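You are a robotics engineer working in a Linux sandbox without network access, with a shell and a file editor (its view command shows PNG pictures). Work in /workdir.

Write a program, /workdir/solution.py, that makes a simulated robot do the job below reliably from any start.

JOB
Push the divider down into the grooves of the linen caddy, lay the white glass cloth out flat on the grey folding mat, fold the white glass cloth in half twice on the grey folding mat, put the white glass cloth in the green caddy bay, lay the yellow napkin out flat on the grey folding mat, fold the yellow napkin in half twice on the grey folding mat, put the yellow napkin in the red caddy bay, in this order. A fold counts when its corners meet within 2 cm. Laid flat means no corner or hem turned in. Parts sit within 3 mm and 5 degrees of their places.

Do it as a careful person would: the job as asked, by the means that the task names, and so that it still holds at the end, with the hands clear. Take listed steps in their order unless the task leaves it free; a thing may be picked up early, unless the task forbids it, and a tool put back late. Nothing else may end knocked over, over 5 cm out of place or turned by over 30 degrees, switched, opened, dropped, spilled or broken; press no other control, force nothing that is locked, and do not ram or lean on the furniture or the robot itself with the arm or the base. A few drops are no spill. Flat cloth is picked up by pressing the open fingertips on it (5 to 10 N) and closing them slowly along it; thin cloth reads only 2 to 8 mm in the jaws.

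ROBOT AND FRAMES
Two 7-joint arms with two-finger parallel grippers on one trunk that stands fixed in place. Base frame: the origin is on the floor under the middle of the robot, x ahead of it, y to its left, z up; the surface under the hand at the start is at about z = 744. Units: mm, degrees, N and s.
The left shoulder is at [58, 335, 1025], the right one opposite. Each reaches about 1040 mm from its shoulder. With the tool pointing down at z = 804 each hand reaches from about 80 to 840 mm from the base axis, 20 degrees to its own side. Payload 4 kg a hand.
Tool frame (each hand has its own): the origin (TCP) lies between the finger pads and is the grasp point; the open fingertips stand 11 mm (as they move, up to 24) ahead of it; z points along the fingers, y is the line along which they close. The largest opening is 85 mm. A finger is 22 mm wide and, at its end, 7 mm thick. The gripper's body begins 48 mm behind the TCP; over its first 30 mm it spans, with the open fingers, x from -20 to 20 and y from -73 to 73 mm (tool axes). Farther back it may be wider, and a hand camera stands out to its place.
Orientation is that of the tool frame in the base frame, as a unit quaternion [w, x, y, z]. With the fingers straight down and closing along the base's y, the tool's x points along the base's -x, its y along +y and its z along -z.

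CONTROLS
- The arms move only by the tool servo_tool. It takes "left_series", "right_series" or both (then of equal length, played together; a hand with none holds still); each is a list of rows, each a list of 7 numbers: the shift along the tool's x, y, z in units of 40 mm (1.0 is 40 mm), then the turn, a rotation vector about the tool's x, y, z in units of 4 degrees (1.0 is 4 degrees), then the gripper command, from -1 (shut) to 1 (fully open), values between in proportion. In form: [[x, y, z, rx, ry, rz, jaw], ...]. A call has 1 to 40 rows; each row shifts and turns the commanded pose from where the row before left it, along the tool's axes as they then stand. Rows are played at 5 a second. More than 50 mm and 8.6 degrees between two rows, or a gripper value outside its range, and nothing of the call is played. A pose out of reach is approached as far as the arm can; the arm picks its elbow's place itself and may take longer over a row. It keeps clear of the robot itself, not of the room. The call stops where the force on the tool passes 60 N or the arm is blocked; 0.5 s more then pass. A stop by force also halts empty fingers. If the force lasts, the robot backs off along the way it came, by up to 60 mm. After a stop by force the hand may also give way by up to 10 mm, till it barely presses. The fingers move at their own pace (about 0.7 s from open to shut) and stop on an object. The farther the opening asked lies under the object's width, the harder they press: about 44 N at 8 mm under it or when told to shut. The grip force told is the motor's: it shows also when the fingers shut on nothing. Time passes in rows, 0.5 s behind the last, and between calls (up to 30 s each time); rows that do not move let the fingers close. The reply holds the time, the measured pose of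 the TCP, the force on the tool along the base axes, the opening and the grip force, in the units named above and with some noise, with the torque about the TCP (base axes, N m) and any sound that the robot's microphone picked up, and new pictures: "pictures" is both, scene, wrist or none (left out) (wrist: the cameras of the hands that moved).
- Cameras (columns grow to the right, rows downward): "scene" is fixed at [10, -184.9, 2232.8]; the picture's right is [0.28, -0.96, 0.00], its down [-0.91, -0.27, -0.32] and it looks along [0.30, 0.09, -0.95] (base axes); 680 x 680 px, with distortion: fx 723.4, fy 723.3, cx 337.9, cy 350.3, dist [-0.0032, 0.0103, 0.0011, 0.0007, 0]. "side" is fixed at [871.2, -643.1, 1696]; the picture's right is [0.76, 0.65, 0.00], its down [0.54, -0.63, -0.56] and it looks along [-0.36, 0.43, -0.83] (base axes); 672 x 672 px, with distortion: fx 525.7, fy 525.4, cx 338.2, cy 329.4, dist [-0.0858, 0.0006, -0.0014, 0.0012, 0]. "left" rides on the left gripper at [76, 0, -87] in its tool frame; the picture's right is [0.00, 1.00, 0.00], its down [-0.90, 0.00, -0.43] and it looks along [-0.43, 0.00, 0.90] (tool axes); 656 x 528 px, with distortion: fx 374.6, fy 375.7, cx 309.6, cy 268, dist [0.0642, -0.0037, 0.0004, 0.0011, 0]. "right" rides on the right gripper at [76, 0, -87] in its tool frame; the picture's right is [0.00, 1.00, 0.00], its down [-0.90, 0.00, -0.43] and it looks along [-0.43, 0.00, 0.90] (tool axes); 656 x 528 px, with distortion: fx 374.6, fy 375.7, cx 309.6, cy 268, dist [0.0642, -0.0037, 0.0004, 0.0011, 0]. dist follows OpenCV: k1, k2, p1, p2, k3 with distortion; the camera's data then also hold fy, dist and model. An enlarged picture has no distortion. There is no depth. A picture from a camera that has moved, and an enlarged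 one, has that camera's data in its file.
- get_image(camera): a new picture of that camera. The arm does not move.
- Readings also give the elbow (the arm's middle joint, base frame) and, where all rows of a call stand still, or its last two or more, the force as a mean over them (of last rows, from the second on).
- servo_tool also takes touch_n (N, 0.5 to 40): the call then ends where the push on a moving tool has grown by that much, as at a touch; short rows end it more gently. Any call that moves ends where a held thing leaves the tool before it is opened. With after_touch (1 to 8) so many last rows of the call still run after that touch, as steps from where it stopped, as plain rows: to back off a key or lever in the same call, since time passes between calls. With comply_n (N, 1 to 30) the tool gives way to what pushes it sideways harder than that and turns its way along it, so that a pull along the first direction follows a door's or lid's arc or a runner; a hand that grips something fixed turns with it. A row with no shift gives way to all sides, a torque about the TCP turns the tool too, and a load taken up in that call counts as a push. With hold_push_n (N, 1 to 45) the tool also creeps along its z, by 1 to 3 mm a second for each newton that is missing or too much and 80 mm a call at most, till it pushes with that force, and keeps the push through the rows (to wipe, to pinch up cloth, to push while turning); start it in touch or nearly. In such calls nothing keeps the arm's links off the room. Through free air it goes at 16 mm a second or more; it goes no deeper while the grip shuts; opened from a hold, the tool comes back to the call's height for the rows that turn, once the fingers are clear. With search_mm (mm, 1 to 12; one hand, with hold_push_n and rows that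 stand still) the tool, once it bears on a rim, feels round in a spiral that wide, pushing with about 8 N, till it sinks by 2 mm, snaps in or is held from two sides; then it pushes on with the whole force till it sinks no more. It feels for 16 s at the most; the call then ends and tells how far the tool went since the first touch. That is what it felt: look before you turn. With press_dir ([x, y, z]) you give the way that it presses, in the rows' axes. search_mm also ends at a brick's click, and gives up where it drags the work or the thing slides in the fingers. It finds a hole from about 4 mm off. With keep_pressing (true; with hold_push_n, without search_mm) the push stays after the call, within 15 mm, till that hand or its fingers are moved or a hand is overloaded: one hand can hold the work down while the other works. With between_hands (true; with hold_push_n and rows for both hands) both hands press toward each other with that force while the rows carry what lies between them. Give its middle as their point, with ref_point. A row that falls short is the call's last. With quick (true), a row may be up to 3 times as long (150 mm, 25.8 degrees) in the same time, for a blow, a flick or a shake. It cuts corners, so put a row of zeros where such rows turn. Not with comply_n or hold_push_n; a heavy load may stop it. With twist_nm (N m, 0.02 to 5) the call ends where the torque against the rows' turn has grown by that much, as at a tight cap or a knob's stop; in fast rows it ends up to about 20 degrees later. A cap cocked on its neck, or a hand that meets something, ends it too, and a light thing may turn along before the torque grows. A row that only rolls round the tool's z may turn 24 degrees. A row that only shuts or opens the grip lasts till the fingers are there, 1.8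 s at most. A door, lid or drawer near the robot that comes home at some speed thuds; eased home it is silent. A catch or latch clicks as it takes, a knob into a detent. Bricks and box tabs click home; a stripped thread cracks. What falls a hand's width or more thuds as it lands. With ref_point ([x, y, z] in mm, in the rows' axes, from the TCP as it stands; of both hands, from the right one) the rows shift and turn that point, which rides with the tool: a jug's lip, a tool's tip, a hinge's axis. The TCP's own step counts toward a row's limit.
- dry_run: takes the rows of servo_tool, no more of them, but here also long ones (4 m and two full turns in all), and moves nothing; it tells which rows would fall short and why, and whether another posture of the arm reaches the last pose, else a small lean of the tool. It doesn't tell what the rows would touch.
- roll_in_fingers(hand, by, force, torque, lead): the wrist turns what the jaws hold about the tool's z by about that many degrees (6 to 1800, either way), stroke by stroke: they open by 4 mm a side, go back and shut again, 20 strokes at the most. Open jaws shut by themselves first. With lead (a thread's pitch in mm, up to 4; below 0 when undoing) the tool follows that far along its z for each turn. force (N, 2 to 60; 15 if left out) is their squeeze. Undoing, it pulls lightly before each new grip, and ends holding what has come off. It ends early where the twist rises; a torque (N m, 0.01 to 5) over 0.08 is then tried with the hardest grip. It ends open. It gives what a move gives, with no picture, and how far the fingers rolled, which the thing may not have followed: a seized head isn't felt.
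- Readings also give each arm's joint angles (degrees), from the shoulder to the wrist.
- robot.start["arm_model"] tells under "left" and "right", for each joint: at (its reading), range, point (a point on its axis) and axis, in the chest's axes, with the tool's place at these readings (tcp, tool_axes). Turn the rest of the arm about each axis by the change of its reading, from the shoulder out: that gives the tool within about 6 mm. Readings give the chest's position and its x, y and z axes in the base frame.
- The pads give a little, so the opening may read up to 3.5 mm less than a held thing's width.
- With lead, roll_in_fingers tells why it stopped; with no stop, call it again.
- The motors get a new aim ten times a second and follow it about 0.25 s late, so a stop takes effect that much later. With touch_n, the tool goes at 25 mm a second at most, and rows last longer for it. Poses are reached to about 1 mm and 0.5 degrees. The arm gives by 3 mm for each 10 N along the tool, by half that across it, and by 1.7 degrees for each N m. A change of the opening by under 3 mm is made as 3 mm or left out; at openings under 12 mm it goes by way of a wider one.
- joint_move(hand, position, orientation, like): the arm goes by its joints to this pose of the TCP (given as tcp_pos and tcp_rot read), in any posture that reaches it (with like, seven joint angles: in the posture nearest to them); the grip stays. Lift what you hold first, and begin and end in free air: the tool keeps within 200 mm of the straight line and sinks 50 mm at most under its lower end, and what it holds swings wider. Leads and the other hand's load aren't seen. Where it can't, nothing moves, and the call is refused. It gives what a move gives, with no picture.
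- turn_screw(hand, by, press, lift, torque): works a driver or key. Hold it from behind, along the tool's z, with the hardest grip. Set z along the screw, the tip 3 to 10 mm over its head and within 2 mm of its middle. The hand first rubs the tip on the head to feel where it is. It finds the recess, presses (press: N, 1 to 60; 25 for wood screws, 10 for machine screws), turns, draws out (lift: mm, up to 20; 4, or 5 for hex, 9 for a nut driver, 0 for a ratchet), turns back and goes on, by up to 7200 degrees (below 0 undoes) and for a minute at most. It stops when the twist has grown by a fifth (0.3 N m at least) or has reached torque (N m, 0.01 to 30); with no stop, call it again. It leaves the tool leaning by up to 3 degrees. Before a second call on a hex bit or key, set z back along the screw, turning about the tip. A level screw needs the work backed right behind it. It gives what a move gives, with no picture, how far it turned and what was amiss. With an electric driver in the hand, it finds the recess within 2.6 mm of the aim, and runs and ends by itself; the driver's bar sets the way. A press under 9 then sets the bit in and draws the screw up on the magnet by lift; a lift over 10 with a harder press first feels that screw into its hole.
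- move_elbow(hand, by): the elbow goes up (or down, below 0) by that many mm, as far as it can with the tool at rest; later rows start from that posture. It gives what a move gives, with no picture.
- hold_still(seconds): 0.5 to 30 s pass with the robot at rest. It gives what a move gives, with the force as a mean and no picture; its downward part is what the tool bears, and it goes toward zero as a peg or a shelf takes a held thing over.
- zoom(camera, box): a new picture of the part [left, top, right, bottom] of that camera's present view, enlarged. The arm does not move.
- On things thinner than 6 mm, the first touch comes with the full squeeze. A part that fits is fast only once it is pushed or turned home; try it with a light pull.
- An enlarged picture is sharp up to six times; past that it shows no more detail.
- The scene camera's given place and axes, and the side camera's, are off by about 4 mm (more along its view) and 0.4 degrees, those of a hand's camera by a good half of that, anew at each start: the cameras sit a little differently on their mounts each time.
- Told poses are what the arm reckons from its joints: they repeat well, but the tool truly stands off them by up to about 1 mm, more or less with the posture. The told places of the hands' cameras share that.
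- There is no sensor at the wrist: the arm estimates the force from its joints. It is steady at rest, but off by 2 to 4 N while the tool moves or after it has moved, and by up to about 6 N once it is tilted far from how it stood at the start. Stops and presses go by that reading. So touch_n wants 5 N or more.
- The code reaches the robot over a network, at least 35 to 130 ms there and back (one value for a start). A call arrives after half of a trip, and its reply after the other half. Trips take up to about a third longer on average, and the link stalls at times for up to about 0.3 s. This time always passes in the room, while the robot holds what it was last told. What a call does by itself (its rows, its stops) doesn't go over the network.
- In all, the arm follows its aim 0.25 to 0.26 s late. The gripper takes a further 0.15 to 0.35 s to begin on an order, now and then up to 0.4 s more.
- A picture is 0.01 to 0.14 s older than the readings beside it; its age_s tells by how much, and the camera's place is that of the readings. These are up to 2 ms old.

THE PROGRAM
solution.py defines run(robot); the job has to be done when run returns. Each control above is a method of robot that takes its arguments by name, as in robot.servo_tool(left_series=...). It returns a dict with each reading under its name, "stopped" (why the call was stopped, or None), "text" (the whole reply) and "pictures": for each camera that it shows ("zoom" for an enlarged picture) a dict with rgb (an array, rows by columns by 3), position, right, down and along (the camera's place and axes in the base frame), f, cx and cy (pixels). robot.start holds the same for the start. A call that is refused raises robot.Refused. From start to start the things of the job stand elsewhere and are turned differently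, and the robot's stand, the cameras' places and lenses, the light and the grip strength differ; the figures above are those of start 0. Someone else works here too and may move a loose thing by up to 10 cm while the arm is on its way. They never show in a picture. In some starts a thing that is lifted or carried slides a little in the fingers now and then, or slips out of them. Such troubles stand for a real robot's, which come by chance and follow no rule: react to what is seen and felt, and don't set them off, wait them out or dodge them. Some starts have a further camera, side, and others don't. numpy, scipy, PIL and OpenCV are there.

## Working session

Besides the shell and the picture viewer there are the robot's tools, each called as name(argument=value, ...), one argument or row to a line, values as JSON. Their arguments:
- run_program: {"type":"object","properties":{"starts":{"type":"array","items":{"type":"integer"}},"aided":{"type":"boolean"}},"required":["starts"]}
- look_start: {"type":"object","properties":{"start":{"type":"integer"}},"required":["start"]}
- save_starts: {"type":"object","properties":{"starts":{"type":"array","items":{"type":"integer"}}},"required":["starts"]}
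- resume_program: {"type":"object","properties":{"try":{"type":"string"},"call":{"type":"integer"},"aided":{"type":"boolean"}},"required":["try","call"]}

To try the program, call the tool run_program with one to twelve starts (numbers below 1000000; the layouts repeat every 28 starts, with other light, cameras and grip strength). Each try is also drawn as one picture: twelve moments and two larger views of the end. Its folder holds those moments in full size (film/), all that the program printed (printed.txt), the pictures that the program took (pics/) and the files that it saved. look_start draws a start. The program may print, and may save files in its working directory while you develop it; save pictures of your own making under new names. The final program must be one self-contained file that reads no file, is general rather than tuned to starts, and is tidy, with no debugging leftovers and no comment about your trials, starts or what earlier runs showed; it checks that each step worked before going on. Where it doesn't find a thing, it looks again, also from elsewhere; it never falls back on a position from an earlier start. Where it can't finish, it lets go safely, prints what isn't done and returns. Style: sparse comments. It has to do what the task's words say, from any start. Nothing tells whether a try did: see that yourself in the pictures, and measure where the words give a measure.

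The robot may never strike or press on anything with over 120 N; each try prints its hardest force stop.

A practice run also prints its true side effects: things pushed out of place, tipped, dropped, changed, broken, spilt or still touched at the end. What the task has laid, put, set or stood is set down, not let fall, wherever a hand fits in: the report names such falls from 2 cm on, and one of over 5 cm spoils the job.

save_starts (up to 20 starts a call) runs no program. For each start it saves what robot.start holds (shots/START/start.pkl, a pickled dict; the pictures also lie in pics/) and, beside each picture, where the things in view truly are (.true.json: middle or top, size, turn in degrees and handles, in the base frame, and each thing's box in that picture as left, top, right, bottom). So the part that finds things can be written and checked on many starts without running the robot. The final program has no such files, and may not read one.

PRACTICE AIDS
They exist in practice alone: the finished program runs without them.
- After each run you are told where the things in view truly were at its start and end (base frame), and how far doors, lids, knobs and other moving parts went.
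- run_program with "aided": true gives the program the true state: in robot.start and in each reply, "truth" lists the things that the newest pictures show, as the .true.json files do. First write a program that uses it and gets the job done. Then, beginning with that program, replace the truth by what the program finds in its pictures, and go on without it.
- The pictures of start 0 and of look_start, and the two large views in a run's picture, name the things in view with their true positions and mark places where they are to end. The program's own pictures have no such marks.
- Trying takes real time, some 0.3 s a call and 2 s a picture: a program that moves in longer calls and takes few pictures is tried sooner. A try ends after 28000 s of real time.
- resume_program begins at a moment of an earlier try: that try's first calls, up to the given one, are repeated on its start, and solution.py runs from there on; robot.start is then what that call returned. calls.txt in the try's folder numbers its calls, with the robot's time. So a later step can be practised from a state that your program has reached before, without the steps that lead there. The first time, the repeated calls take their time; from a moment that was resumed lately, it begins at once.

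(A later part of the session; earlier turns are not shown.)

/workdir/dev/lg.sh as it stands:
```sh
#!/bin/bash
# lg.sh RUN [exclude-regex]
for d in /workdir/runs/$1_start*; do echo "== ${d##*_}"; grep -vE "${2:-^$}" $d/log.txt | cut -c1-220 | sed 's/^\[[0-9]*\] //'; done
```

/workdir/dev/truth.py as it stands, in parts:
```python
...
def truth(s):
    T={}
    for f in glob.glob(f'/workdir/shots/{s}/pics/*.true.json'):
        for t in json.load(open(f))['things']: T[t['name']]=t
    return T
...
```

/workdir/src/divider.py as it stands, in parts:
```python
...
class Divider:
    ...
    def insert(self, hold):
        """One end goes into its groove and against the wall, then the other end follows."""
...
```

View /workdir/pics/m1.png

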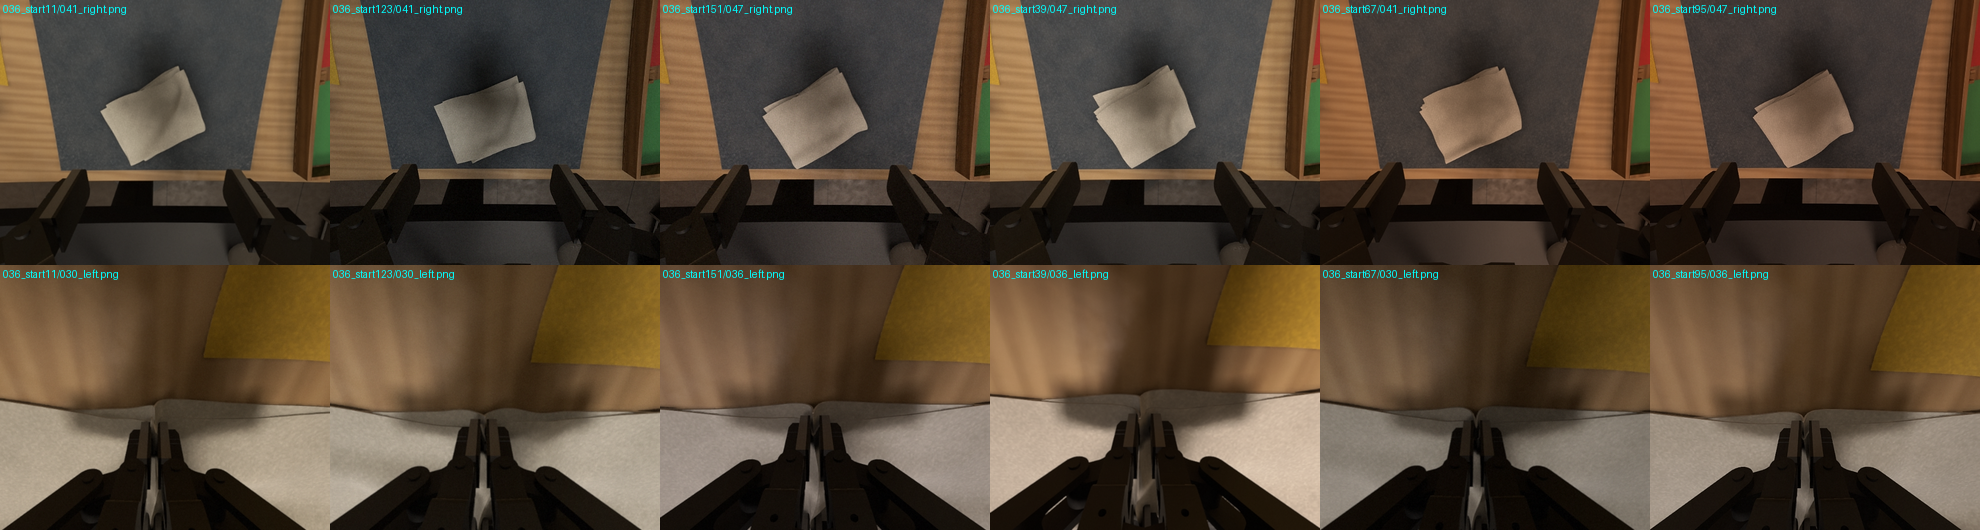

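View /workdir/pics/m.png

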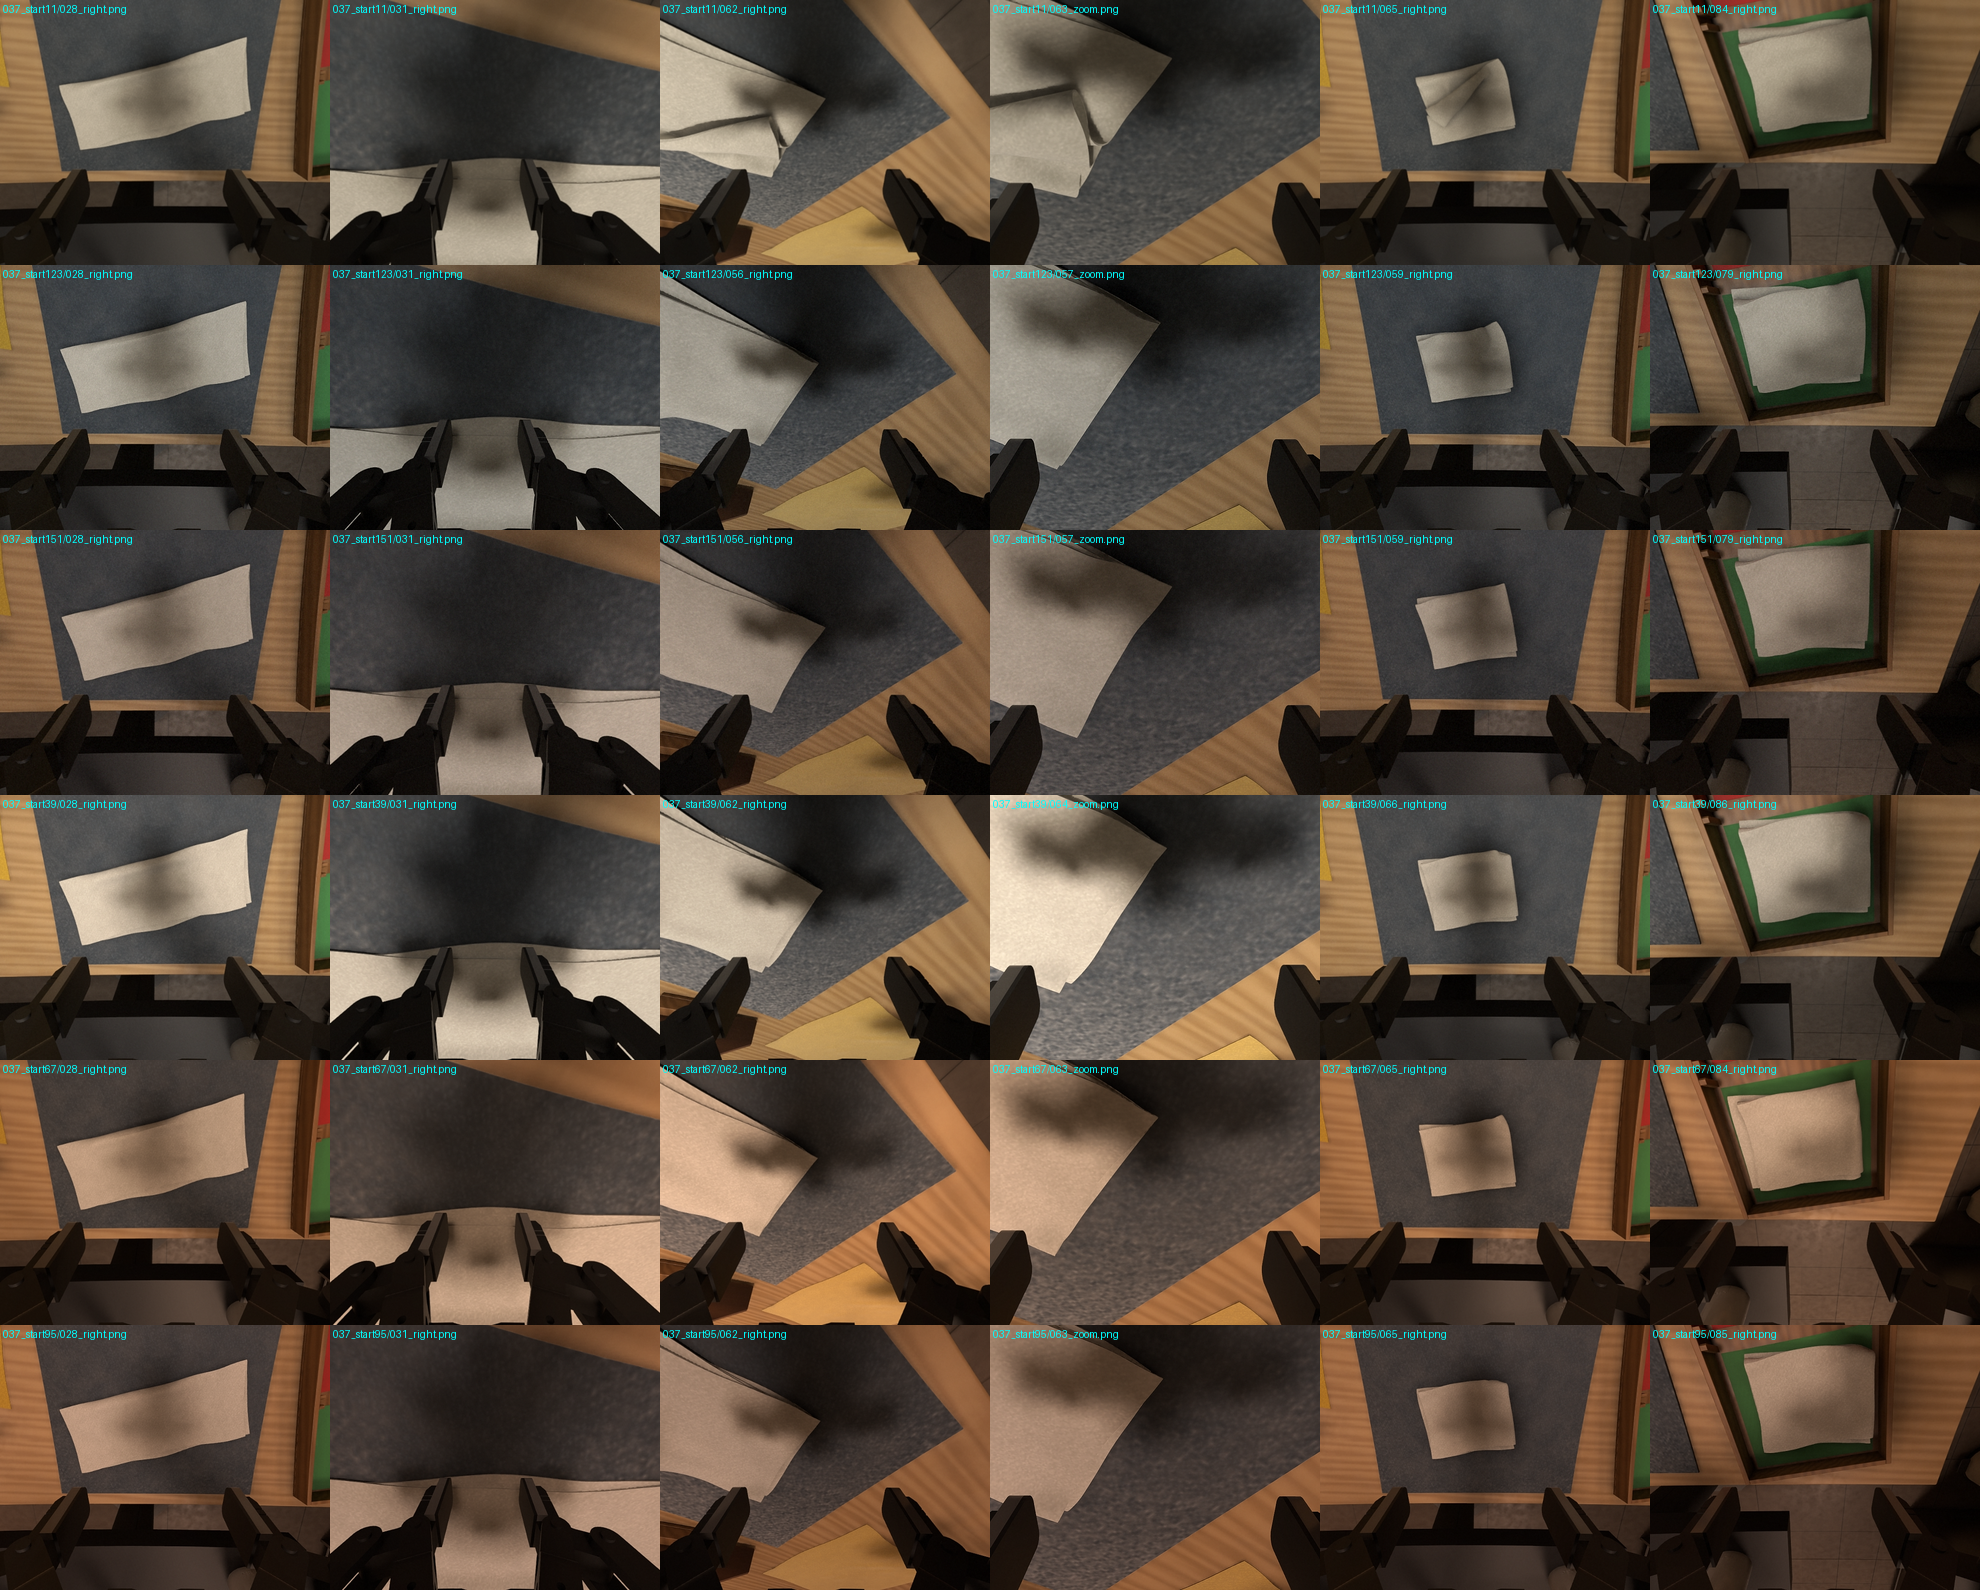

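```bash
cd /workdir && ls dev/*.py | tr '\n' ' '; for e in e21 e22; do echo "#### $e"; cat dev/$e.py | cut -c1-230; done; for r in 027 028; do echo "#### $r"; dev/lg.sh $r 'err|^   \[\[' | cut -c1-170; done
```

```text
dev/b17.py dev/b21.py dev/b26.py dev/b27.py dev/b29.py dev/b31.py dev/base0.py dev/c1.py dev/cp.py dev/dbg.py dev/e1.py dev/e10.py dev/e11.py dev/e12.py dev/e13.py dev/e14.py dev/e15.py dev/e16.py dev/e17.py dev/e18.py dev/e19.py dev/e2.py dev/e20.py dev/e21.py dev/e22.py dev/e23.py dev/e24.py dev/e25.py dev/e26.py dev/e27.py dev/e28.py dev/e29.py dev/e3.py dev/e30.py dev/e31.py dev/e32.py dev/e33.py dev/e34.py dev/e35.py dev/e36.py dev/e37.py dev/e38.py dev/e39.py dev/e4.py dev/e40.py dev/e5.py dev/e6.py dev/e7.py dev/e8.py dev/e9.py dev/k1.py dev/mont.py dev/motion.py dev/nf.py dev/np.py dev/pics.py dev/pm.py dev/reach.py dev/shape.py dev/sub.py dev/t1.py dev/t10.py dev/t2.py dev/t3.py dev/t4.py dev/t5.py dev/t6.py dev/t7.py dev/t8.py dev/t9.py dev/truth.py dev/view.py #### e21

def run(robot):
    b = Arms(robot); k = startno() // 28 % 6; name = 'white'
    mat = np.array(thing(b, 'mat')['top'])
    b.unwind()
    fold1(b, name, mat, 280, 360, 46, 14, 742)
    gaps(b, name, 'gaps')
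    look(b, mat)
    v, u = grab2(b, name, mat, 8.5, 0, 42)
    P = {h: at(b.tip(h), 745) for h in HANDS}; R = {h: b.frame(h) for h in HANDS}; c = (P['left'] + P['right']) / 2
    def go(d, points, tag=None, **kw):
        r = b.follow({h: [(P[h] + d * (s - 85) + UP * z - TIP * R[h][:, 2], R[h], SHUT) for s, z in points] for h in HANDS}, **kw)
        if r['stopped']: log('STOP', r['stopped'])
        if tag:
            C = corners(b, name); log(tag, points[-1], 's', I((C - c) @ d + 85), 'b', I((C - c) @ -u), 'z', I(C[:, 2] - 745), 'spread', round(max(norm(p - q) for p in C for q in C)))
    go(v, [(85, 25), (85, 197)], step=20)
    order = [(v, 'R', 167), (-v, 'L', 167), (v, 'R', 150)] if k % 2 == 0 else [(v, 'R', 150), (-v, 'L', 150), (v, 'R', 180)]
    for d, tag, T in order:
        go(d, [(0, 197)], tag + ' hang', step=20)
        if tag == 'R' and T == order[0][2]: peek(b, c + UP * 90 - d * 85, 130)
        go(d, [(0, T), (40, T - 40)], '   ', step=12)
        go(d, [(T - 70, 70)], '   ', step=15)
        go(d, [(T - 20, 20)], '   ', step=15)
        if tag == 'R' and T == order[0][2]: peek(b, c, 130)
        go(d, [(180, 10)], '   ', step=15)
        if T != order[2][2] or tag == 'L': go(d, [(150, 50), (60, 140), (30, 197)], step=25)
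#### e22

def grab3(b, name, mat, mode, shift, sinset, w=46, F=8):
    C = corners(b, name); v = unit(flat(C[1] + C[2] - C[0] - C[3])); u = np.cross(UP, v)
    Q = outline(b, mat, 746); c = at(C.mean(0), 746)
    t = (Q[abs((Q - c) @ v) < 25] - c) @ u; lo, hi = np.percentile(t, 0.3), t.max()
    eo = ((C[2] + C[3]) / 2 - c) @ v - shift
    E = c + u * lo + v * eo
    f0 = upright(heading(-u) + 180); fl = leaned(upright(heading(u) + 180), u, 4 if sinset < 30 else 8)
    b.travel({'right': (E + UP * 18 - ahead(w) * f0[:, 2], f0, w)}, 830); b.call('get_image', camera='right')
    e = edge_seen(b, E, u, v); log('  edge corr', e, 'width', round(hi - lo)); E = E + u * e
    S = c + u * (hi + e - sinset) + v * 0
    if mode == 'lean':
        fr = leaned(f0, -u, 12); p = E + u * (4 + 11) + UP * 2.3
    else:
        fr = f0; p = E + u * (8.5 - 11)
    pinch_any(b, {'left': (S + UP * 2, S + UP * 2, fl, w), 'right': (p, p, fr, w)}, F)
    if mode == 'regrip':
        b.shift(HANDS, UP * 18, step=10); b.shift(['right'], -UP * 14, step=10)
        b.grip(['right'], 28); p0 = b.place('right')
        b.follow({'right': [(p0 + UP * 16, fr, 28), (p0 + UP * 16 + u * 24, fr, 28), (p0 + u * 24, fr, 28)]}, step=8); peek(b, E, 90)
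        b.follow({'right': [b.pose('right')] * 3}, hold_push_n=6)
        b.follow({'right': [(b.place('right'), fr, x) for x in (22, 17, 13)]}, hold_push_n=6); b.grip(['right'], SHUT); log('  regrip', grips(b))
    return v, u

def run(robot):
    b = Arms(robot); k = startno() // 28 % 6; name = 'white'
    mat = np.array(thing(b, 'mat')['top'])
    b.unwind()
    fold1(b, name, mat, 280, 360, 46, 14, 742)
    gaps(b, name, 'gaps')
    look(b, mat)
    mode = ['lean', 'regrip'][k % 2]; log(mode)
    v, u = grab3(b, name, mat, mode, 5, 42)
    P = {h: at(b.tip(h), 745) for h in HANDS}; R = {h: b.frame(h) for h in HANDS}; c = (P['left'] + P['right']) / 2
    def go(d, points, tag=None, **kw):
        o = 200 if d @ v > 0 else 115
        r = b.follow({h: [(P[h] + d * (s - o) + UP * z - TIP * R[h][:, 2], R[h], SHUT) for s, z in points] for h in HANDS}, **kw)
        if r['stopped']: log('STOP', r['stopped'])
        if tag:
            C = corners(b, name); log(tag, points[-1], 's', I((C - c) @ d + o), 'b', I((C - c) @ -u), 'z', I(C[:, 2] - 745), 'spread', round(max(norm(p - q) for p in C for q in C)), grips(b) if 'hang' in tag else '')
    go(v, [(200, 40)], 'lift', step=15); go(v, [(200, 197)], step=20)
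    for d, tag in [(v, 'R'), (-v, 'L')]:
        go(d, [(-30, 197)], tag + ' hang', step=15)
        if tag == 'R': peek(b, c + UP * 90 - d * 230, 130)
        go(d, [(0, 165), (45, 158), (165, 75)], '   ', step=12)
        go(d, [(235, 28)], '   ', step=12)
        go(d, [(265, 10)], '   ', step=12)
        if tag == 'R': peek(b, c, 130); go(d, [(240, 50), (150, 140), (120, 197)], step=25)
    b.grip(HANDS, 26); b.move({h: (b.place(h) + u * SIDE[h] * 32 + UP * 10,) for h in HANDS}, step=10); b.shift(HANDS, UP * 50)
    report2(b, name, 'FOLD2', -v, u)
#### 027
== start11
  pinch [(2.7, 10.0, 742), (2.7, 11.5, 741)] 758.0
 hang [[301, 55, 772], [385, -296, 768], [395, -304, 769], [320, 49, 774]] 908.0 0.11 t 40.1
    [(2.7, 10.1), (2.7, 11.5)] None
 down [[354, 69, 745], [441, -282, 746], [448, -290, 745], [365, 60, 745]] 771.0 0.5 t 44.1
    [(2.7, 10.7), (2.7, 11.6)] None [[477, 75, 755], [555, -239, 755]]
FOLD1 46 gaps [7, -11, 0] [7, -9, -1] sides [362, 11, 360, 13] 759.0 0.54
gaps L [4, 12] R [5, 10] [448, -290, 745] [365, 60, 745] 759.0
  edge corr 5.0 width 144
  pinch [(2.4, 6.3, 747), (3.2, 5.9, 746)] 773.0
R hang (0, 197) s [-15, 20, 18, -12] b [32, 47, 44, 31] z [28, 49, 31, 33] spread 43
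    (40, 127) s [-18, 43, 11, -9] b [35, 43, 38, 33] z [0, 0, 0, 0] spread 62
    (97, 70) s [-18, 44, 11, -10] b [35, 44, 38, 33] z [0, 0, 0, 0] spread 63
    (147, 20) s [-19, 47, 12, -10] b [34, 44, 38, 32] z [0, 0, 0, 0] spread 67
    (180, 10) s [7, 47, 23, 16] b [30, 44, 39, 30] z [0, 0, 0, 1] spread 42
L hang (0, 197) s [18, -3, 9, 17] b [34, 40, 49, 29] z [31, 37, 31, 34] spread 23
    (40, 127) s [13, -18, 2, 2] b [36, 38, 48, 26] z [0, 0, 0, 0] spread 32
    (97, 70) s [13, -18, 2, 3] b [37, 38, 48, 22] z [0, 0, 0, 0] spread 32
    (147, 20) s [13, -9, 3, 1] b [37, 44, 49, 19] z [0, 10, 0, 3] spread 31
    (180, 10) s [21, 21, 16, 23] b [28, 42, 50, 14] z [0, 2, 0, 1] spread 36
R hang (0, 197) s [-31, -6, -10, -19] b [42, 39, 51, 36] z [32, 38, 31, 33] spread 25
    (40, 110) s [-10, 22, 12, 13] b [45, 36, 46, 35] z [0, 0, 3, 5] spread 33
    (80, 70) s [-11, 22, 12, 15] b [45, 36, 45, 34] z [0, 0, 3, 5] spread 34
    (130, 20) s [-11, 23, 13, 16] b [45, 37, 45, 34] z [0, 0, 2, 5] spread 35
    (180, 10) s [19, 44, 34, 29] b [53, 44, 51, 37] z [0, 0, 1, 2] spread 27
== start123
  pinch [(2.8, 6.7, 742), (2.8, 11.5, 742)] 758.0
 hang [[301, 55, 771], [388, -296, 768], [400, -301, 768], [319, 48, 773]] 907.0 0.1 t 38.7
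    [(2.8, 7.1), (2.4, 11.3)] None
 down [[354, 69, 745], [441, -281, 747], [447, -288, 745], [364, 59, 745]] 770.0 0.49 t 42.6
    [(2.8, 6.9), (2.8, 11.4)] None [[476, 75, 755], [555, -239, 754]]
FOLD1 46 gaps [9, -10, 0] [5, -6, -2] sides [362, 8, 357, 13] 759.0 0.54
gaps L [6, 12] R [3, 7] [450, -288, 745] [367, 59, 745] 759.0
  edge corr -2.5 width 143
  pinch [(2.4, 5.6, 747), (3.6, 4.0, 746)] 777.0
R hang (0, 197) s [-28, -1, -4, -25] b [45, 43, 43, 39] z [34, 39, 29, 34] spread 28
    (40, 127) s [-13, 9, 10, -7] b [54, 46, 47, 42] z [0, 2, 0, 0] spread 24
    (97, 70) s [-23, 9, 9, -16] b [55, 46, 47, 43] z [1, 2, 0, 9] spread 34
    (147, 20) s [-9, 11, 8, 2] b [55, 45, 46, 44] z [7, 0, 0, 16] spread 24
    (180, 10) s [15, 26, 17, 25] b [45, 40, 40, 39] z [2, 0, 1, 3] spread 12
L hang (0, 197) s [-16, -21, -19, -14] b [67, 43, 45, 43] z [49, 36, 31, 34] spread 28
    (40, 127) s [45, 4, 3, 13] b [70, 47, 47, 44] z [0, 4, 2, 0] spread 47
    (97, 70) s [41, 5, 3, 11] b [71, 46, 47, 41] z [0, 5, 2, 0] spread 45
    (147, 20) s [40, 0, -1, 11] b [71, 46, 47, 41] z [0, 6, 2, 0] spread 48
    (180, 10) s [42, 19, 15, 24] b [71, 47, 49, 43] z [0, 8, 1, 0] spread 35
R hang (0, 197) s [-23, 8, 2, 0] b [49, 43, 43, 40] z [37, 38, 29, 32] spread 32
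    (40, 110) s [-10, 8, 6, 5] b [56, 45, 43, 41] z [0, 3, 1, 0] spread 21
    (80, 70) s [-10, 8, 6, 5] b [56, 44, 43, 41] z [0, 3, 1, 0] spread 22
    (130, 20) s [-17, 9, 6, 5] b [57, 43, 42, 41] z [4, 0, 0, 0] spread 30
    (180, 10) s [19, 22, 17, 14] b [55, 41, 41, 40] z [2, 0, 1, 3] spread 15
== start151
  pinch [(4.4, 2.7, 742), (2.4, 21.3, 742)] 758.0
 hang [[298, 53, 770], [389, -297, 769], [402, -301, 770], [314, 42, 770]] 907.0 0.09 t 39.0
    [(2.4, 21.4), (2.4, 21.2)] None
 down [[354, 67, 745], [442, -283, 747], [448, -289, 745], [363, 56, 745]] 771.0 0.48 t 43.0
    [(2.4, 21.8), (2.4, 21.7)] None [[476, 74, 755], [556, -240, 755]]
FOLD1 46 gaps [8, -11, 0] [6, -6, -2] sides [362, 9, 357, 14] 760.0 0.54
gaps L [5, 13] R [4, 7] [451, -289, 745] [365, 57, 745] 760.0
  edge corr 0.0 width 145
  pinch [(2.7, 1.9, 747), (4.8, 4.2, 747)] 776.0
R hang (0, 197) s [-16, -9, 57, -23] b [54, 41, -115, -94] z [30, 36, 0, 0] spread 187
    (40, 110) s [1, 15, 56, -22] b [55, 42, -120, -94] z [0, 0, 0, 0] spread 183
    (80, 70) s [1, 14, 56, -22] b [56, 42, -120, -94] z [0, 0, 0, 1] spread 184
    (130, 20) s [-6, 14, 61, -24] b [61, 42, -118, -98] z [0, 0, 0, 0] spread 191
    (180, 10) s [19, 39, 93, -12] b [63, 43, -112, -124] z [0, 0, 0, 0] spread 190
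L hang (0, 197) s [12, -9, 6, 62] b [56, 43, -122, -134] z [30, 35, 0, 0] spread 199
    (40, 110) s [5, -16, 5, 63] b [55, 41, -122, -133] z [0, 0, 0, 0] spread 197
    (80, 70) s [5, -16, 5, 63] b [56, 41, -122, -133] z [0, 0, 0, 0] spread 198
    (130, 20) s [4, -17, 5, 63] b [56, 41, -122, -133] z [0, 0, 0, 0] spread 199
    (180, 10) s [17, 20, 6, 64] b [57, 47, -122, -135] z [0, 2, 0, 0] spread 198
R hang (0, 197) s [-13, 0, 31, -7] b [57, 45, -129, -124] z [32, 36, 0, 0] spread 194
    (40, 140) s [25, 41, 30, -8] b [57, 43, -128, -125] z [0, 0, 0, 0] spread 185
    (110, 70) s [24, 43, 30, -10] b [57, 42, -128, -129] z [2, 0, 0, 0] spread 189
    (160, 20) s [21, 42, 37, -8] b [60, 43, -132, -128] z [0, 0, 4, 0] spread 194
    (180, 10) s [20, 41, 42, 9] b [59, 43, -131, -118] z [0, 0, 3, 0] spread 192
== start39
  pinch [(3.4, 4.9, 741), (2.7, 4.0, 742)] 758.0
 hang [[302, 55, 771], [389, -296, 768], [399, -303, 769], [313, 48, 773]] 907.0 0.1 t 40.6
    [(2.7, 3.6), (2.7, 3.2)] None
 down [[353, 69, 745], [438, -282, 747], [443, -290, 745], [364, 61, 745]] 770.0 0.51 t 44.6
    [(2.7, 3.8), (2.7, 3.6)] None [[477, 74, 755], [553, -239, 753]]
FOLD1 46 gaps [8, -9, 0] [5, -8, -2] sides [361, 10, 360, 12] 759.0 0.54
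gaps L [6, 11] R [3, 9] [445, -288, 745] [367, 63, 745] 759.0
  edge corr -4.0 width 144
  pinch [(1.9, 22.5, 747), (2.7, 8.8, 746)] 776.0
R hang (0, 197) s [-3, 27, 30, -2] b [42, 11, 30, 34] z [38, 36, 31, 32] spread 42
    (40, 110) s [-13, 26, 27, -13] b [46, 9, 32, 34] z [0, 0, 0, 0] spread 54
    (80, 70) s [-14, 26, 27, -13] b [46, 9, 32, 34] z [0, 0, 0, 0] spread 55
    (130, 20) s [-23, 26, 26, -15] b [48, 9, 32, 35] z [0, 0, 0, 0] spread 63
    (180, 10) s [19, 31, 29, 17] b [50, 12, 29, 33] z [0, 0, 0, 1] spread 39
L hang (0, 197) s [20, -2, 6, 12] b [58, 12, 32, 40] z [40, 35, 30, 33] spread 51
    (40, 110) s [18, -5, 4, 11] b [52, 10, 29, 35] z [0, 0, 0, 1] spread 48
    (80, 70) s [18, -5, 4, 11] b [52, 10, 29, 35] z [0, 0, 0, 1] spread 48
    (130, 20) s [33, -5, 4, 11] b [51, 13, 30, 35] z [0, 0, 0, 0] spread 54
    (180, 10) s [28, 19, 15, 22] b [51, 11, 30, 34] z [0, 2, 0, 1] spread 41
R hang (0, 197) s [-28, -8, -15, -29] b [48, 11, 28, 39] z [39, 36, 31, 36] spread 43
    (40, 140) s [6, 28, 19, 8] b [48, 10, 30, 39] z [0, 0, 0, 0] spread 44
    (110, 70) s [5, 28, 19, 8] b [47, 10, 30, 38] z [1, 0, 0, 2] spread 44
    (160, 20) s [1, 29, 21, 9] b [47, 10, 29, 37] z [0, 0, 0, 1] spread 46
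    (180, 10) s [17, 33, 25, 17] b [45, 11, 29, 33] z [1, 0, 1, 3] spread 38
== start67
  pinch [(2.8, 10.6, 742), (2.8, 3.9, 742)] 758.0
 hang [[293, 51, 770], [385, -298, 770], [396, -304, 771], [309, 45, 771]] 909.0 0.09 t 39.6
    [(2.8, 10.3), (2.8, 3.6)] None
 down [[353, 68, 745], [440, -282, 747], [446, -290, 745], [363, 60, 745]] 771.0 0.51 t 43.6
    [(2.8, 10.2), (2.8, 3.6)] None [[476, 74, 755], [555, -239, 756]]
FOLD1 46 gaps [9, -10, 0] [6, -8, -2] sides [361, 10, 359, 13] 759.0 0.54
gaps L [6, 12] R [4, 9] [450, -288, 745] [368, 61, 745] 759.0
  edge corr -5.0 width 144
  pinch [(3.7, 5.9, 747), (2.8, 4.4, 746)] 778.0
R hang (0, 197) s [-26, 24, -1, -21] b [40, 13, 25, 32] z [34, 38, 28, 33] spread 57
    (40, 127) s [-6, 37, 13, -5] b [42, 13, 27, 33] z [1, 0, 0, 0] spread 52
    (97, 70) s [-5, 37, 13, -5] b [42, 13, 27, 33] z [1, 0, 0, 0] spread 51
    (147, 20) s [-14, 38, 10, -11] b [38, 14, 26, 30] z [0, 0, 0, 0] spread 58
    (180, 10) s [17, 45, 32, 18] b [40, 13, 26, 33] z [1, 0, 0, 0] spread 39
L hang (0, 197) s [21, 5, 15, 20] b [49, 14, 27, 36] z [41, 36, 29, 33] spread 39
    (40, 127) s [2, -32, -25, -7] b [43, 1, 19, 27] z [0, 1, 0, 0] spread 54
    (97, 70) s [4, -13, -15, -12] b [36, 9, 19, 11] z [1, 4, 0, 0] spread 32
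    (147, 20) s [5, -4, -7, -6] b [27, 2, 13, 7] z [0, 3, 1, 0] spread 27
    (180, 10) s [28, 25, 20, 19] b [36, 8, 26, 20] z [0, 7, 1, 0] spread 29
R hang (0, 197) s [-39, -5, -17, -17] b [37, -5, 27, 32] z [37, 35, 30, 33] spread 54
    (40, 110) s [-17, 28, 19, 19] b [36, -2, 23, 27] z [0, 0, 0, 1] spread 59
    (80, 70) s [-17, 28, 19, 19] b [36, -2, 23, 27] z [0, 0, 0, 1] spread 59
    (130, 20) s [-17, 28, 18, 19] b [36, -2, 23, 28] z [0, 0, 0, 1] spread 59
    (180, 10) s [17, 45, 26, 24] b [40, -3, 17, 22] z [0, 0, 0, 1] spread 52
== start95
  pinch [(3.1, 4.8, 742), (2.9, 8.0, 741)] 758.0
 hang [[297, 52, 772], [384, -298, 772], [395, -304, 772], [313, 47, 774]] 910.0 0.1 t 39.2
    [(2.9, 3.7), (2.9, 7.6)] None
 down [[355, 68, 745], [440, -283, 747], [447, -291, 745], [365, 60, 745]] 771.0 0.5 t 43.4
    [(2.9, 3.7), (2.9, 7.6)] None [[477, 73, 755], [555, -240, 755]]
FOLD1 46 gaps [9, -8, 0] [6, -8, -2] sides [361, 10, 360, 12] 759.0 0.54
gaps L [7, 10] R [4, 9] [450, -290, 745] [368, 61, 745] 759.0
  edge corr -6.0 width 144
  pinch [(3.1, 9.7, 747), (3.6, 5.8, 745)] 779.0
R hang (0, 197) s [-46, 7, 6, -27] b [42, 4, 24, 46] z [42, 37, 29, 35] spread 65
    (40, 110) s [-21, 24, 24, -7] b [46, 5, 25, 44] z [0, 0, 0, 0] spread 60
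    (80, 70) s [-22, 24, 24, -8] b [47, 5, 25, 41] z [0, 0, 0, 0] spread 62
    (130, 20) s [-19, 23, 23, -5] b [58, 5, 24, 41] z [11, 0, 0, 0] spread 68
    (180, 10) s [29, 21, 17, 16] b [64, 5, 24, 47] z [0, 0, 0, 0] spread 60
L hang (0, 197) s [26, -4, 10, 22] b [62, 11, 28, 49] z [46, 33, 29, 34] spread 60
    (40, 110) s [16, -13, 6, 9] b [59, 6, 26, 46] z [0, 0, 0, 0] spread 60
    (80, 70) s [16, -13, 5, 10] b [59, 6, 27, 46] z [0, 0, 0, 0] spread 60
    (130, 20) s [17, -18, 6, 10] b [60, 9, 27, 46] z [0, 3, 0, 0] spread 61
    (180, 10) s [34, 17, 13, 28] b [62, 7, 28, 53] z [0, 4, 0, 1] spread 57
R hang (0, 197) s [-53, 1, -7, -20] b [33, 9, 28, 49] z [41, 33, 28, 34] spread 60
    (40, 140) s [-18, 41, 29, 27] b [43, 10, 29, 51] z [0, 0, 0, 0] spread 67
    (110, 70) s [-20, 41, 29, 32] b [8, 10, 29, 52] z [8, 0, 0, 1] spread 69
    (160, 20) s [39, 41, 29, 32] b [64, 10, 29, 52] z [5, 0, 0, 1] spread 54
    (180, 10) s [39, 41, 29, 30] b [56, 10, 29, 52] z [11, 0, 0, 1] spread 47
#### 028
== start11
  pinch [(3.2, 5.3, 742), (2.7, 5.6, 741)] 758.0
 hang [[298, 52, 770], [389, -298, 771], [398, -304, 771], [306, 44, 771]] 909.0 0.1 t 43.7
    [(2.7, 5.0), (2.7, 5.6)] None
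 down [[353, 68, 745], [440, -282, 747], [447, -289, 745], [363, 58, 745]] 770.0 0.49 t 47.7
    [(2.7, 5.6), (2.7, 5.2)] None [[476, 75, 755], [555, -240, 755]]
FOLD1 46 gaps [8, -12, 0] [6, -7, -2] sides [361, 9, 356, 14] 760.0 0.54
gaps L [5, 14] R [4, 8] [450, -287, 745] [367, 59, 745] 760.0
lean
  edge corr 5.0 width 145
  pinch [(2.4, 11.8, 747), (4.3, 5.4, 748)] 774.0
lift (200, 40) s [43, 354, 377, 30] b [71, 56, 42, 47] z [0, 0, 0, 0] spread 347 
R hang (-30, 197) s [-44, -29, 31, -44] b [59, 57, -73, -102] z [29, 38, 0, -4] spread 165 [(2.4, 11.8), (2.4, 26.7)]
    (165, 75) s [27, 48, 24, -5] b [61, 57, -80, -129] z [0, 0, 0, -4] spread 194 
    (235, 28) s [81, 95, 28, 48] b [73, 65, -104, -135] z [0, 0, 0, 0] spread 211 
    (265, 10) s [105, 120, 54, 79] b [73, 65, -104, -137] z [0, 0, 0, 1] spread 211 
L hang (-30, 197) s [4, -2, 60, 102] b [58, 52, -111, -114] z [30, 39, 0, 0] spread 200 [(2.4, 10.8), (2.4, 27.1)]
    (165, 75) s [6, 0, 60, 102] b [51, 44, -112, -114] z [22, 30, 0, 0] spread 192 
    (235, 28) s [75, 79, 59, 124] b [60, 57, -112, -117] z [0, 2, 0, 1] spread 184 
    (265, 10) s [101, 107, 62, 150] b [64, 58, -122, -116] z [0, 2, 0, 0] spread 190 
FOLD2 a [-1, -7, 51, -44] b [95, 89, -99, -86] spread 201 [745, 747, 745, 745] 778.0 0.37
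== start123
  pinch [(2.8, 11.0, 742), (2.8, 10.1, 742)] 758.0
 hang [[289, 50, 771], [389, -297, 769], [397, -304, 770], [307, 43, 771]] 908.0 0.1 t 38.5
    [(2.8, 11.6), (2.8, 10.4)] None
 down [[354, 69, 745], [439, -282, 747], [446, -290, 745], [365, 60, 745]] 770.0 0.5 t 42.5
    [(2.8, 10.9), (2.8, 9.8)] None [[477, 74, 755], [554, -239, 755]]
FOLD1 46 gaps [9, -10, 0] [7, -8, -2] sides [362, 11, 359, 13] 760.0 0.54
gaps L [6, 12] R [5, 9] [449, -289, 745] [367, 61, 745] 760.0
lean
  edge corr -2.0 width 143
  pinch [(2.4, 7.7, 747), (4.0, 26.8, 748)] 766.0
lift (200, 40) s [39, 337, 356, 42] b [58, 68, 58, 48] z [1, 0, 0, 0] spread 318 
R hang (-30, 197) s [-49, -32, -36, -45] b [51, 58, 48, 48] z [30, 45, 25, 30] spread 24 [(2.4, 7.9), (3.6, 26.6)]
    (165, 75) s [29, 69, 32, 31] b [66, 65, 54, 58] z [2, 0, 0, 2] spread 40 
    (235, 28) s [75, 100, 77, 78] b [60, 61, 52, 54] z [2, 0, 0, 2] spread 25 
    (265, 10) s [99, 121, 100, 101] b [59, 62, 53, 53] z [3, 0, 0, 2] spread 22 
L hang (-30, 197) s [32, 16, 24, 35] b [58, 61, 53, 48] z [30, 46, 26, 30] spread 28 [(2.4, 8.3), (3.6, 26.8)]
    (165, 75) s [24, 14, 19, 25] b [51, 56, 47, 43] z [23, 37, 18, 22] spread 23 
    (235, 28) s [93, 93, 79, 88] b [59, 66, 61, 49] z [1, 5, 0, 1] spread 18 
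    (265, 10) s [110, 118, 101, 106] b [62, 65, 60, 51] z [1, 6, 2, 1] spread 19 
FOLD2 a [1, -12, 7, 5] b [5, 1, 1, -7] spread 20 [746, 750, 747, 746] 768.0 0.28
== start151
  pinch [(2.7, 5.7, 742), (3.6, 3.1, 742)] 758.0
 hang [[288, 51, 772], [389, -295, 767], [400, -301, 767], [307, 47, 774]] 907.0 0.1 t 40.4
    [(2.7, 5.7), (2.4, 21.5)] None
 down [[354, 67, 745], [441, -284, 747], [446, -292, 745], [363, 59, 745]] 771.0 0.51 t 44.3
    [(2.7, 6.1), (2.4, 21.8)] None [[477, 73, 754], [555, -239, 755]]
FOLD1 46 gaps [8, -9, 0] [6, -8, -2] sides [361, 10, 360, 12] 759.0 0.54
gaps L [6, 11] R [4, 9] [450, -291, 745] [366, 59, 745] 759.0
regrip
  edge corr -0.5 width 145
  pinch [(2.4, 22.4, 748), (2.7, 9.3, 745)] 787.0
  regrip [(2.0, 22.0), (3.2, 6.3)]
lift (200, 40) s [55, 324, 357, 46] b [67, 53, 40, 54] z [1, 0, 0, 0] spread 310 
R hang (-30, 197) s [-78, -22, -21, -53] b [53, 51, 38, 48] z [49, 69, 33, 36] spread 61 [(2.0, 21.7), (3.2, 5.8)]
    (165, 75) s [36, 103, 43, 30] b [67, 49, 28, 57] z [0, 0, 0, 0] spread 73 
    (235, 28) s [83, 127, 81, 77] b [69, 46, 29, 61] z [0, 0, 0, 0] spread 52 
    (265, 10) s [112, 142, 104, 105] b [70, 49, 37, 65] z [0, 0, 0, 0] spread 41 
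L hang (-30, 197) s [53, 36, 44, 44] b [64, 55, 47, 54] z [40, 64, 30, 31] spread 36 [(2.0, 21.9), (3.2, 6.6)]
    (165, 75) s [44, 19, 34, 36] b [63, 55, 46, 53] z [35, 59, 24, 26] spread 39 
    (235, 28) s [100, 107, 75, 80] b [62, 59, 55, 41] z [0, 5, 0, 0] spread 33 
    (265, 10) s [123, 136, 103, 105] b [70, 61, 55, 52] z [0, 4, 1, 0] spread 34 
FOLD2 a [-3, -28, 16, 15] b [12, -7, -1, -4] spread 45 [745, 750, 746, 745] 779.0 0.27
== start39
  pinch [(3.0, 4.7, 741), (3.0, 3.4, 742)] 758.0
 hang [[299, 54, 770], [396, -294, 769], [405, -300, 771], [316, 47, 772]] 908.0 0.09 t 39.9
    [(2.7, 4.0), (2.7, 2.8)] None
 down [[353, 68, 745], [440, -282, 747], [446, -290, 745], [363, 60, 745]] 770.0 0.5 t 43.9
    [(2.7, 3.9), (2.7, 3.3)] None [[476, 74, 756], [555, -240, 754]]
FOLD1 46 gaps [8, -9, 0] [6, -8, -2] sides [361, 10, 360, 12] 759.0 0.54
gaps L [6, 11] R [4, 9] [446, -289, 745] [366, 62, 745] 759.0
regrip
  edge corr -4.0 width 144
  pinch [(2.3, 7.4, 747), (3.0, 3.8, 746)] 781.0
  regrip [(2.3, 7.1), (3.4, 3.0)]
lift (200, 40) s [47, 338, 356, 45] b [58, 65, 59, 50] z [0, 1, 0, 0] spread 311 
R hang (-30, 197) s [-80, -30, -36, -50] b [69, 64, 55, 56] z [56, 57, 33, 37] spread 52 [(2.3, 7.4), (3.4, 2.5)]
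    (165, 75) s [46, 74, 31, 32] b [79, 62, 51, 61] z [0, 0, 0, 1] spread 44 
    (235, 28) s [94, 108, 77, 79] b [80, 65, 55, 63] z [0, 0, 0, 1] spread 32 
    (265, 10) s [118, 129, 101, 103] b [79, 66, 58, 63] z [0, 0, 0, 1] spread 29 
L hang (-30, 197) s [43, 10, 26, 34] b [84, 64, 63, 61] z [47, 48, 27, 30] spread 39 [(2.3, 7.1), (3.4, 2.8)]
    (165, 75) s [28, 6, 14, 18] b [81, 61, 61, 61] z [40, 41, 20, 23] spread 32 
    (235, 28) s [107, 90, 75, 85] b [74, 60, 61, 54] z [0, 4, 0, 0] spread 34 
    (265, 10) s [129, 120, 103, 110] b [80, 66, 66, 61] z [0, 5, 0, 0] spread 29 
FOLD2 a [-12, -8, 13, 7] b [12, -4, -1, -7] spread 28 [745, 750, 745, 745] 768.0 0.29
== start67
  pinch [(2.8, 9.5, 742), (2.8, 9.5, 742)] 758.0
 hang [[289, 52, 772], [389, -295, 770], [398, -301, 772], [311, 45, 771]] 909.0 0.1 t 38.5
    [(2.8, 9.8), (2.8, 9.8)] None
 down [[353, 68, 745], [442, -282, 746], [450, -288, 745], [362, 56, 745]] 771.0 0.48 t 42.5
    [(2.8, 9.1), (2.8, 9.9)] None [[475, 75, 753], [557, -240, 756]]
FOLD1 46 gaps [7, -11, 0] [6, -5, -1] sides [361, 8, 355, 13] 761.0 0.54
gaps L [4, 12] R [5, 6] [453, -289, 745] [364, 55, 745] 761.0
lean
  edge corr -5.0 width 144
  pinch [(4.0, 5.4, 747), (4.0, 8.3, 748)] 765.0
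lift (200, 40) s [39, 349, 360, 41] b [58, 60, 55, 49] z [1, 2, 0, 0] spread 322 
R hang (-30, 197) s [-49, -24, -28, -50] b [58, 47, 39, 39] z [31, 36, 19, 26] spread 30 [(1.9, 32.2), (3.7, 6.6)]
    (165, 75) s [28, 51, 26, 24] b [69, 48, 36, 48] z [0, 0, 0, 1] spread 34 
    (235, 28) s [78, 92, 71, 73] b [70, 48, 37, 48] z [0, 0, 0, 2] spread 34 
    (265, 10) s [101, 112, 93, 97] b [63, 45, 34, 43] z [0, 0, 1, 2] spread 31 
L hang (-30, 197) s [41, 31, 36, 43] b [67, 53, 42, 42] z [32, 37, 19, 25] spread 28 [(1.9, 31.5), (3.7, 6.7)]
    (165, 75) s [24, 14, 19, 32] b [58, 47, 37, 37] z [24, 30, 13, 18] spread 24 
    (235, 28) s [88, 79, 70, 79] b [62, 51, 45, 36] z [0, 5, 0, 0] spread 27 
    (265, 10) s [111, 105, 94, 101] b [67, 53, 49, 43] z [0, 5, 0, 0] spread 26 
FOLD2 a [-9, -6, 11, 4] b [14, -4, -1, -9] spread 27 [745, 751, 745, 745] 773.0 0.29
== start95
  pinch [(2.9, 16.0, 742), (2.4, 15.7, 741)] 758.0
 hang [[304, 55, 771], [388, -297, 769], [403, -301, 770], [322, 46, 773]] 908.0 0.09 t 40.8
    [(2.4, 16.0), (2.4, 15.0)] None
 down [[354, 69, 745], [439, -282, 747], [449, -289, 745], [364, 57, 745]] 771.0 0.49 t 44.8
    [(2.4, 15.9), (2.4, 14.9)] None [[476, 75, 754], [554, -239, 755]]
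FOLD1 46 gaps [2, -16, 0] [8, -10, -2] sides [362, 13, 357, 16] 759.0 0.54
gaps L [-2, 16] R [6, 12] [452, -289, 745] [367, 58, 745] 759.0
regrip
  edge corr -5.5 width 144
  pinch [(2.4, 7.9, 747), (2.9, 7.7, 745)] 781.0
  regrip [(2.4, 8.0), (3.1, 11.3)]
lift (200, 40) s [47, 337, 359, 46] b [59, 61, 55, 54] z [1, 1, 0, 0] spread 313 
R hang (-30, 197) s [-32, -25, -33, -49] b [91, 65, 57, 65] z [75, 57, 34, 38] spread 53 [(2.4, 7.4), (3.1, 11.8)]
    (165, 75) s [70, 66, 34, 35] b [100, 64, 53, 73] z [0, 0, 0, 0] spread 59 
    (235, 28) s [115, 109, 80, 81] b [99, 65, 56, 74] z [0, 0, 0, 1] spread 56 
    (265, 10) s [140, 135, 106, 107] b [98, 67, 60, 72] z [0, 0, 0, 1] spread 51 
L hang (-30, 197) s [43, 24, 31, 41] b [90, 62, 58, 63] z [56, 49, 28, 30] spread 44 [(2.4, 7.3), (3.1, 11.7)]
    (165, 75) s [31, 14, 21, 34] b [86, 61, 56, 61] z [49, 43, 22, 24] spread 42 
    (235, 28) s [111, 90, 76, 82] b [80, 55, 52, 57] z [0, 4, 0, 0] spread 45 
    (265, 10) s [133, 118, 101, 107] b [84, 59, 56, 63] z [0, 5, 0, 0] spread 43 
FOLD2 a [-16, -5, 14, 7] b [20, -8, -9, -2] spread 42 [745, 750, 745, 745] 771.0 0.29
```

```bash
cd /workdir && cat dev/truth.py && python3 - <<'E'
import sys; sys.path.insert(0,'dev')
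from truth import *
import numpy as np
t=truth(0)
print({k:(list(v.keys())) for k,v in t.items()} if isinstance(t,dict) else [x['name'] for x in t])
E
```

```text
import json,glob,pickle
def truth(s):
    T={}
    for f in glob.glob(f'/workdir/shots/{s}/pics/*.true.json'):
        for t in json.load(open(f))['things']: T[t['name']]=t
    return T
def start(s): return pickle.load(open(f'/workdir/shots/{s}/start.pkl','rb'))
{'linen caddy': ['name', 'centre', 'size', 'yaw', 'tilt', 'foot_top_z'], 'divider': ['name', 'centre', 'size', 'yaw', 'tilt', 'foot_top_z', 'box'], 'white glass cloth': ['name', 'centre', 'corners', 'top_z', 'own_corners', 'lies_open', 'box'], 'grey folding mat': ['name', 'top', 'size', 'yaw'], 'green caddy bay': ['name', 'top', 'size', 'yaw'], 'yellow napkin': ['name', 'centre', 'corners', 'top_z', 'own_corners', 'lies_open', 'box'], 'red caddy bay': ['name', 'top', 'size', 'yaw'], 'slotted rest': ['name', 'centre', 'size', 'yaw', 'tilt', 'foot_top_z', 'box']}
```

```bash
cd /workdir && python3 - <<'E'
import sys; sys.path.insert(0,'dev')
from truth import *
import numpy as np
from PIL import Image, ImageDraw
S=0.26
M=Image.new('RGB',(7*290,4*210),'white')
for s in range(28):
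    t=truth(s); m=np.array(t['grey folding mat']['top'][:2])
    im=Image.new('RGB',(290,210),'white'); d=ImageDraw.Draw(im)
    P=lambda p:(175-p[1]*0.17,205-(p[0]-0)*0.2*0.85)
    def rect(c,size,yaw,col,fill=None):
        a=np.radians(yaw); R=np.array([[np.cos(a),-np.sin(a)],[np.sin(a),np.cos(a)]])
        pts=[np.array(c[:2])+R@(np.array(q)*np.array(size[:2])/2) for q in((1,1),(1,-1),(-1,-1),(-1,1))]
        d.polygon([P(p) for p in pts],outline=col,fill=fill); return np.array(pts)
    rect(m,(350,430),0,'black',(160,160,160))
    c=t['linen caddy']; pts=rect(c['centre'],c['size'],c['yaw'],'brown')
    for n,col in(('green caddy bay','green'),('red caddy bay','red')): rect(t[n]['top'],t[n]['size'],t[n]['yaw'],col,col)
    r=t['slotted rest']; rect(r['centre'],r['size'],r['yaw'],'blue')
    for n,col in(('white glass cloth','black'),('yellow napkin','orange')):
        if n in t: d.polygon([P(p) for p in t[n]['own_corners']],outline=col)
    for y in(335,-335): x_,y_=P((58,y)); d.ellipse([x_-3,y_-3,x_+3,y_+3],fill='black')
    d.text((3,3),str(s),fill='red'); M.paste(im,(s%7*290,s//7*210))
    print(s,np.round(m).astype(int),'gap',round(m[1]-215-pts[:,1].max()),'caddy',np.round(np.array(c['centre'][:2])-m).astype(int),round(c['yaw']),'rest',np.round(np.array(r['centre'][:2])-m).astype(int),round(r['yaw']),'yellow ymin',round(np.array(t['yellow napkin']['own_corners'])[:,1].min()-m[1]))
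M.save('pics/m.png')
E
```

```text
0 [535 -45] gap 58 caddy [  20 -398] 88 rest [223  78] -91 yellow ymin 174
1 [ 535 -195] gap 34 caddy [  30 -388] -84 rest [247  58] -112 yellow ymin 226
2 [ 485 -145] gap 31 caddy [  45 -385] -96 rest [249  16] -87 yellow ymin 168Traceback (most recent call last):
  File "<stdin>", line 18, in <module>
KeyError: 'slotted rest'
```

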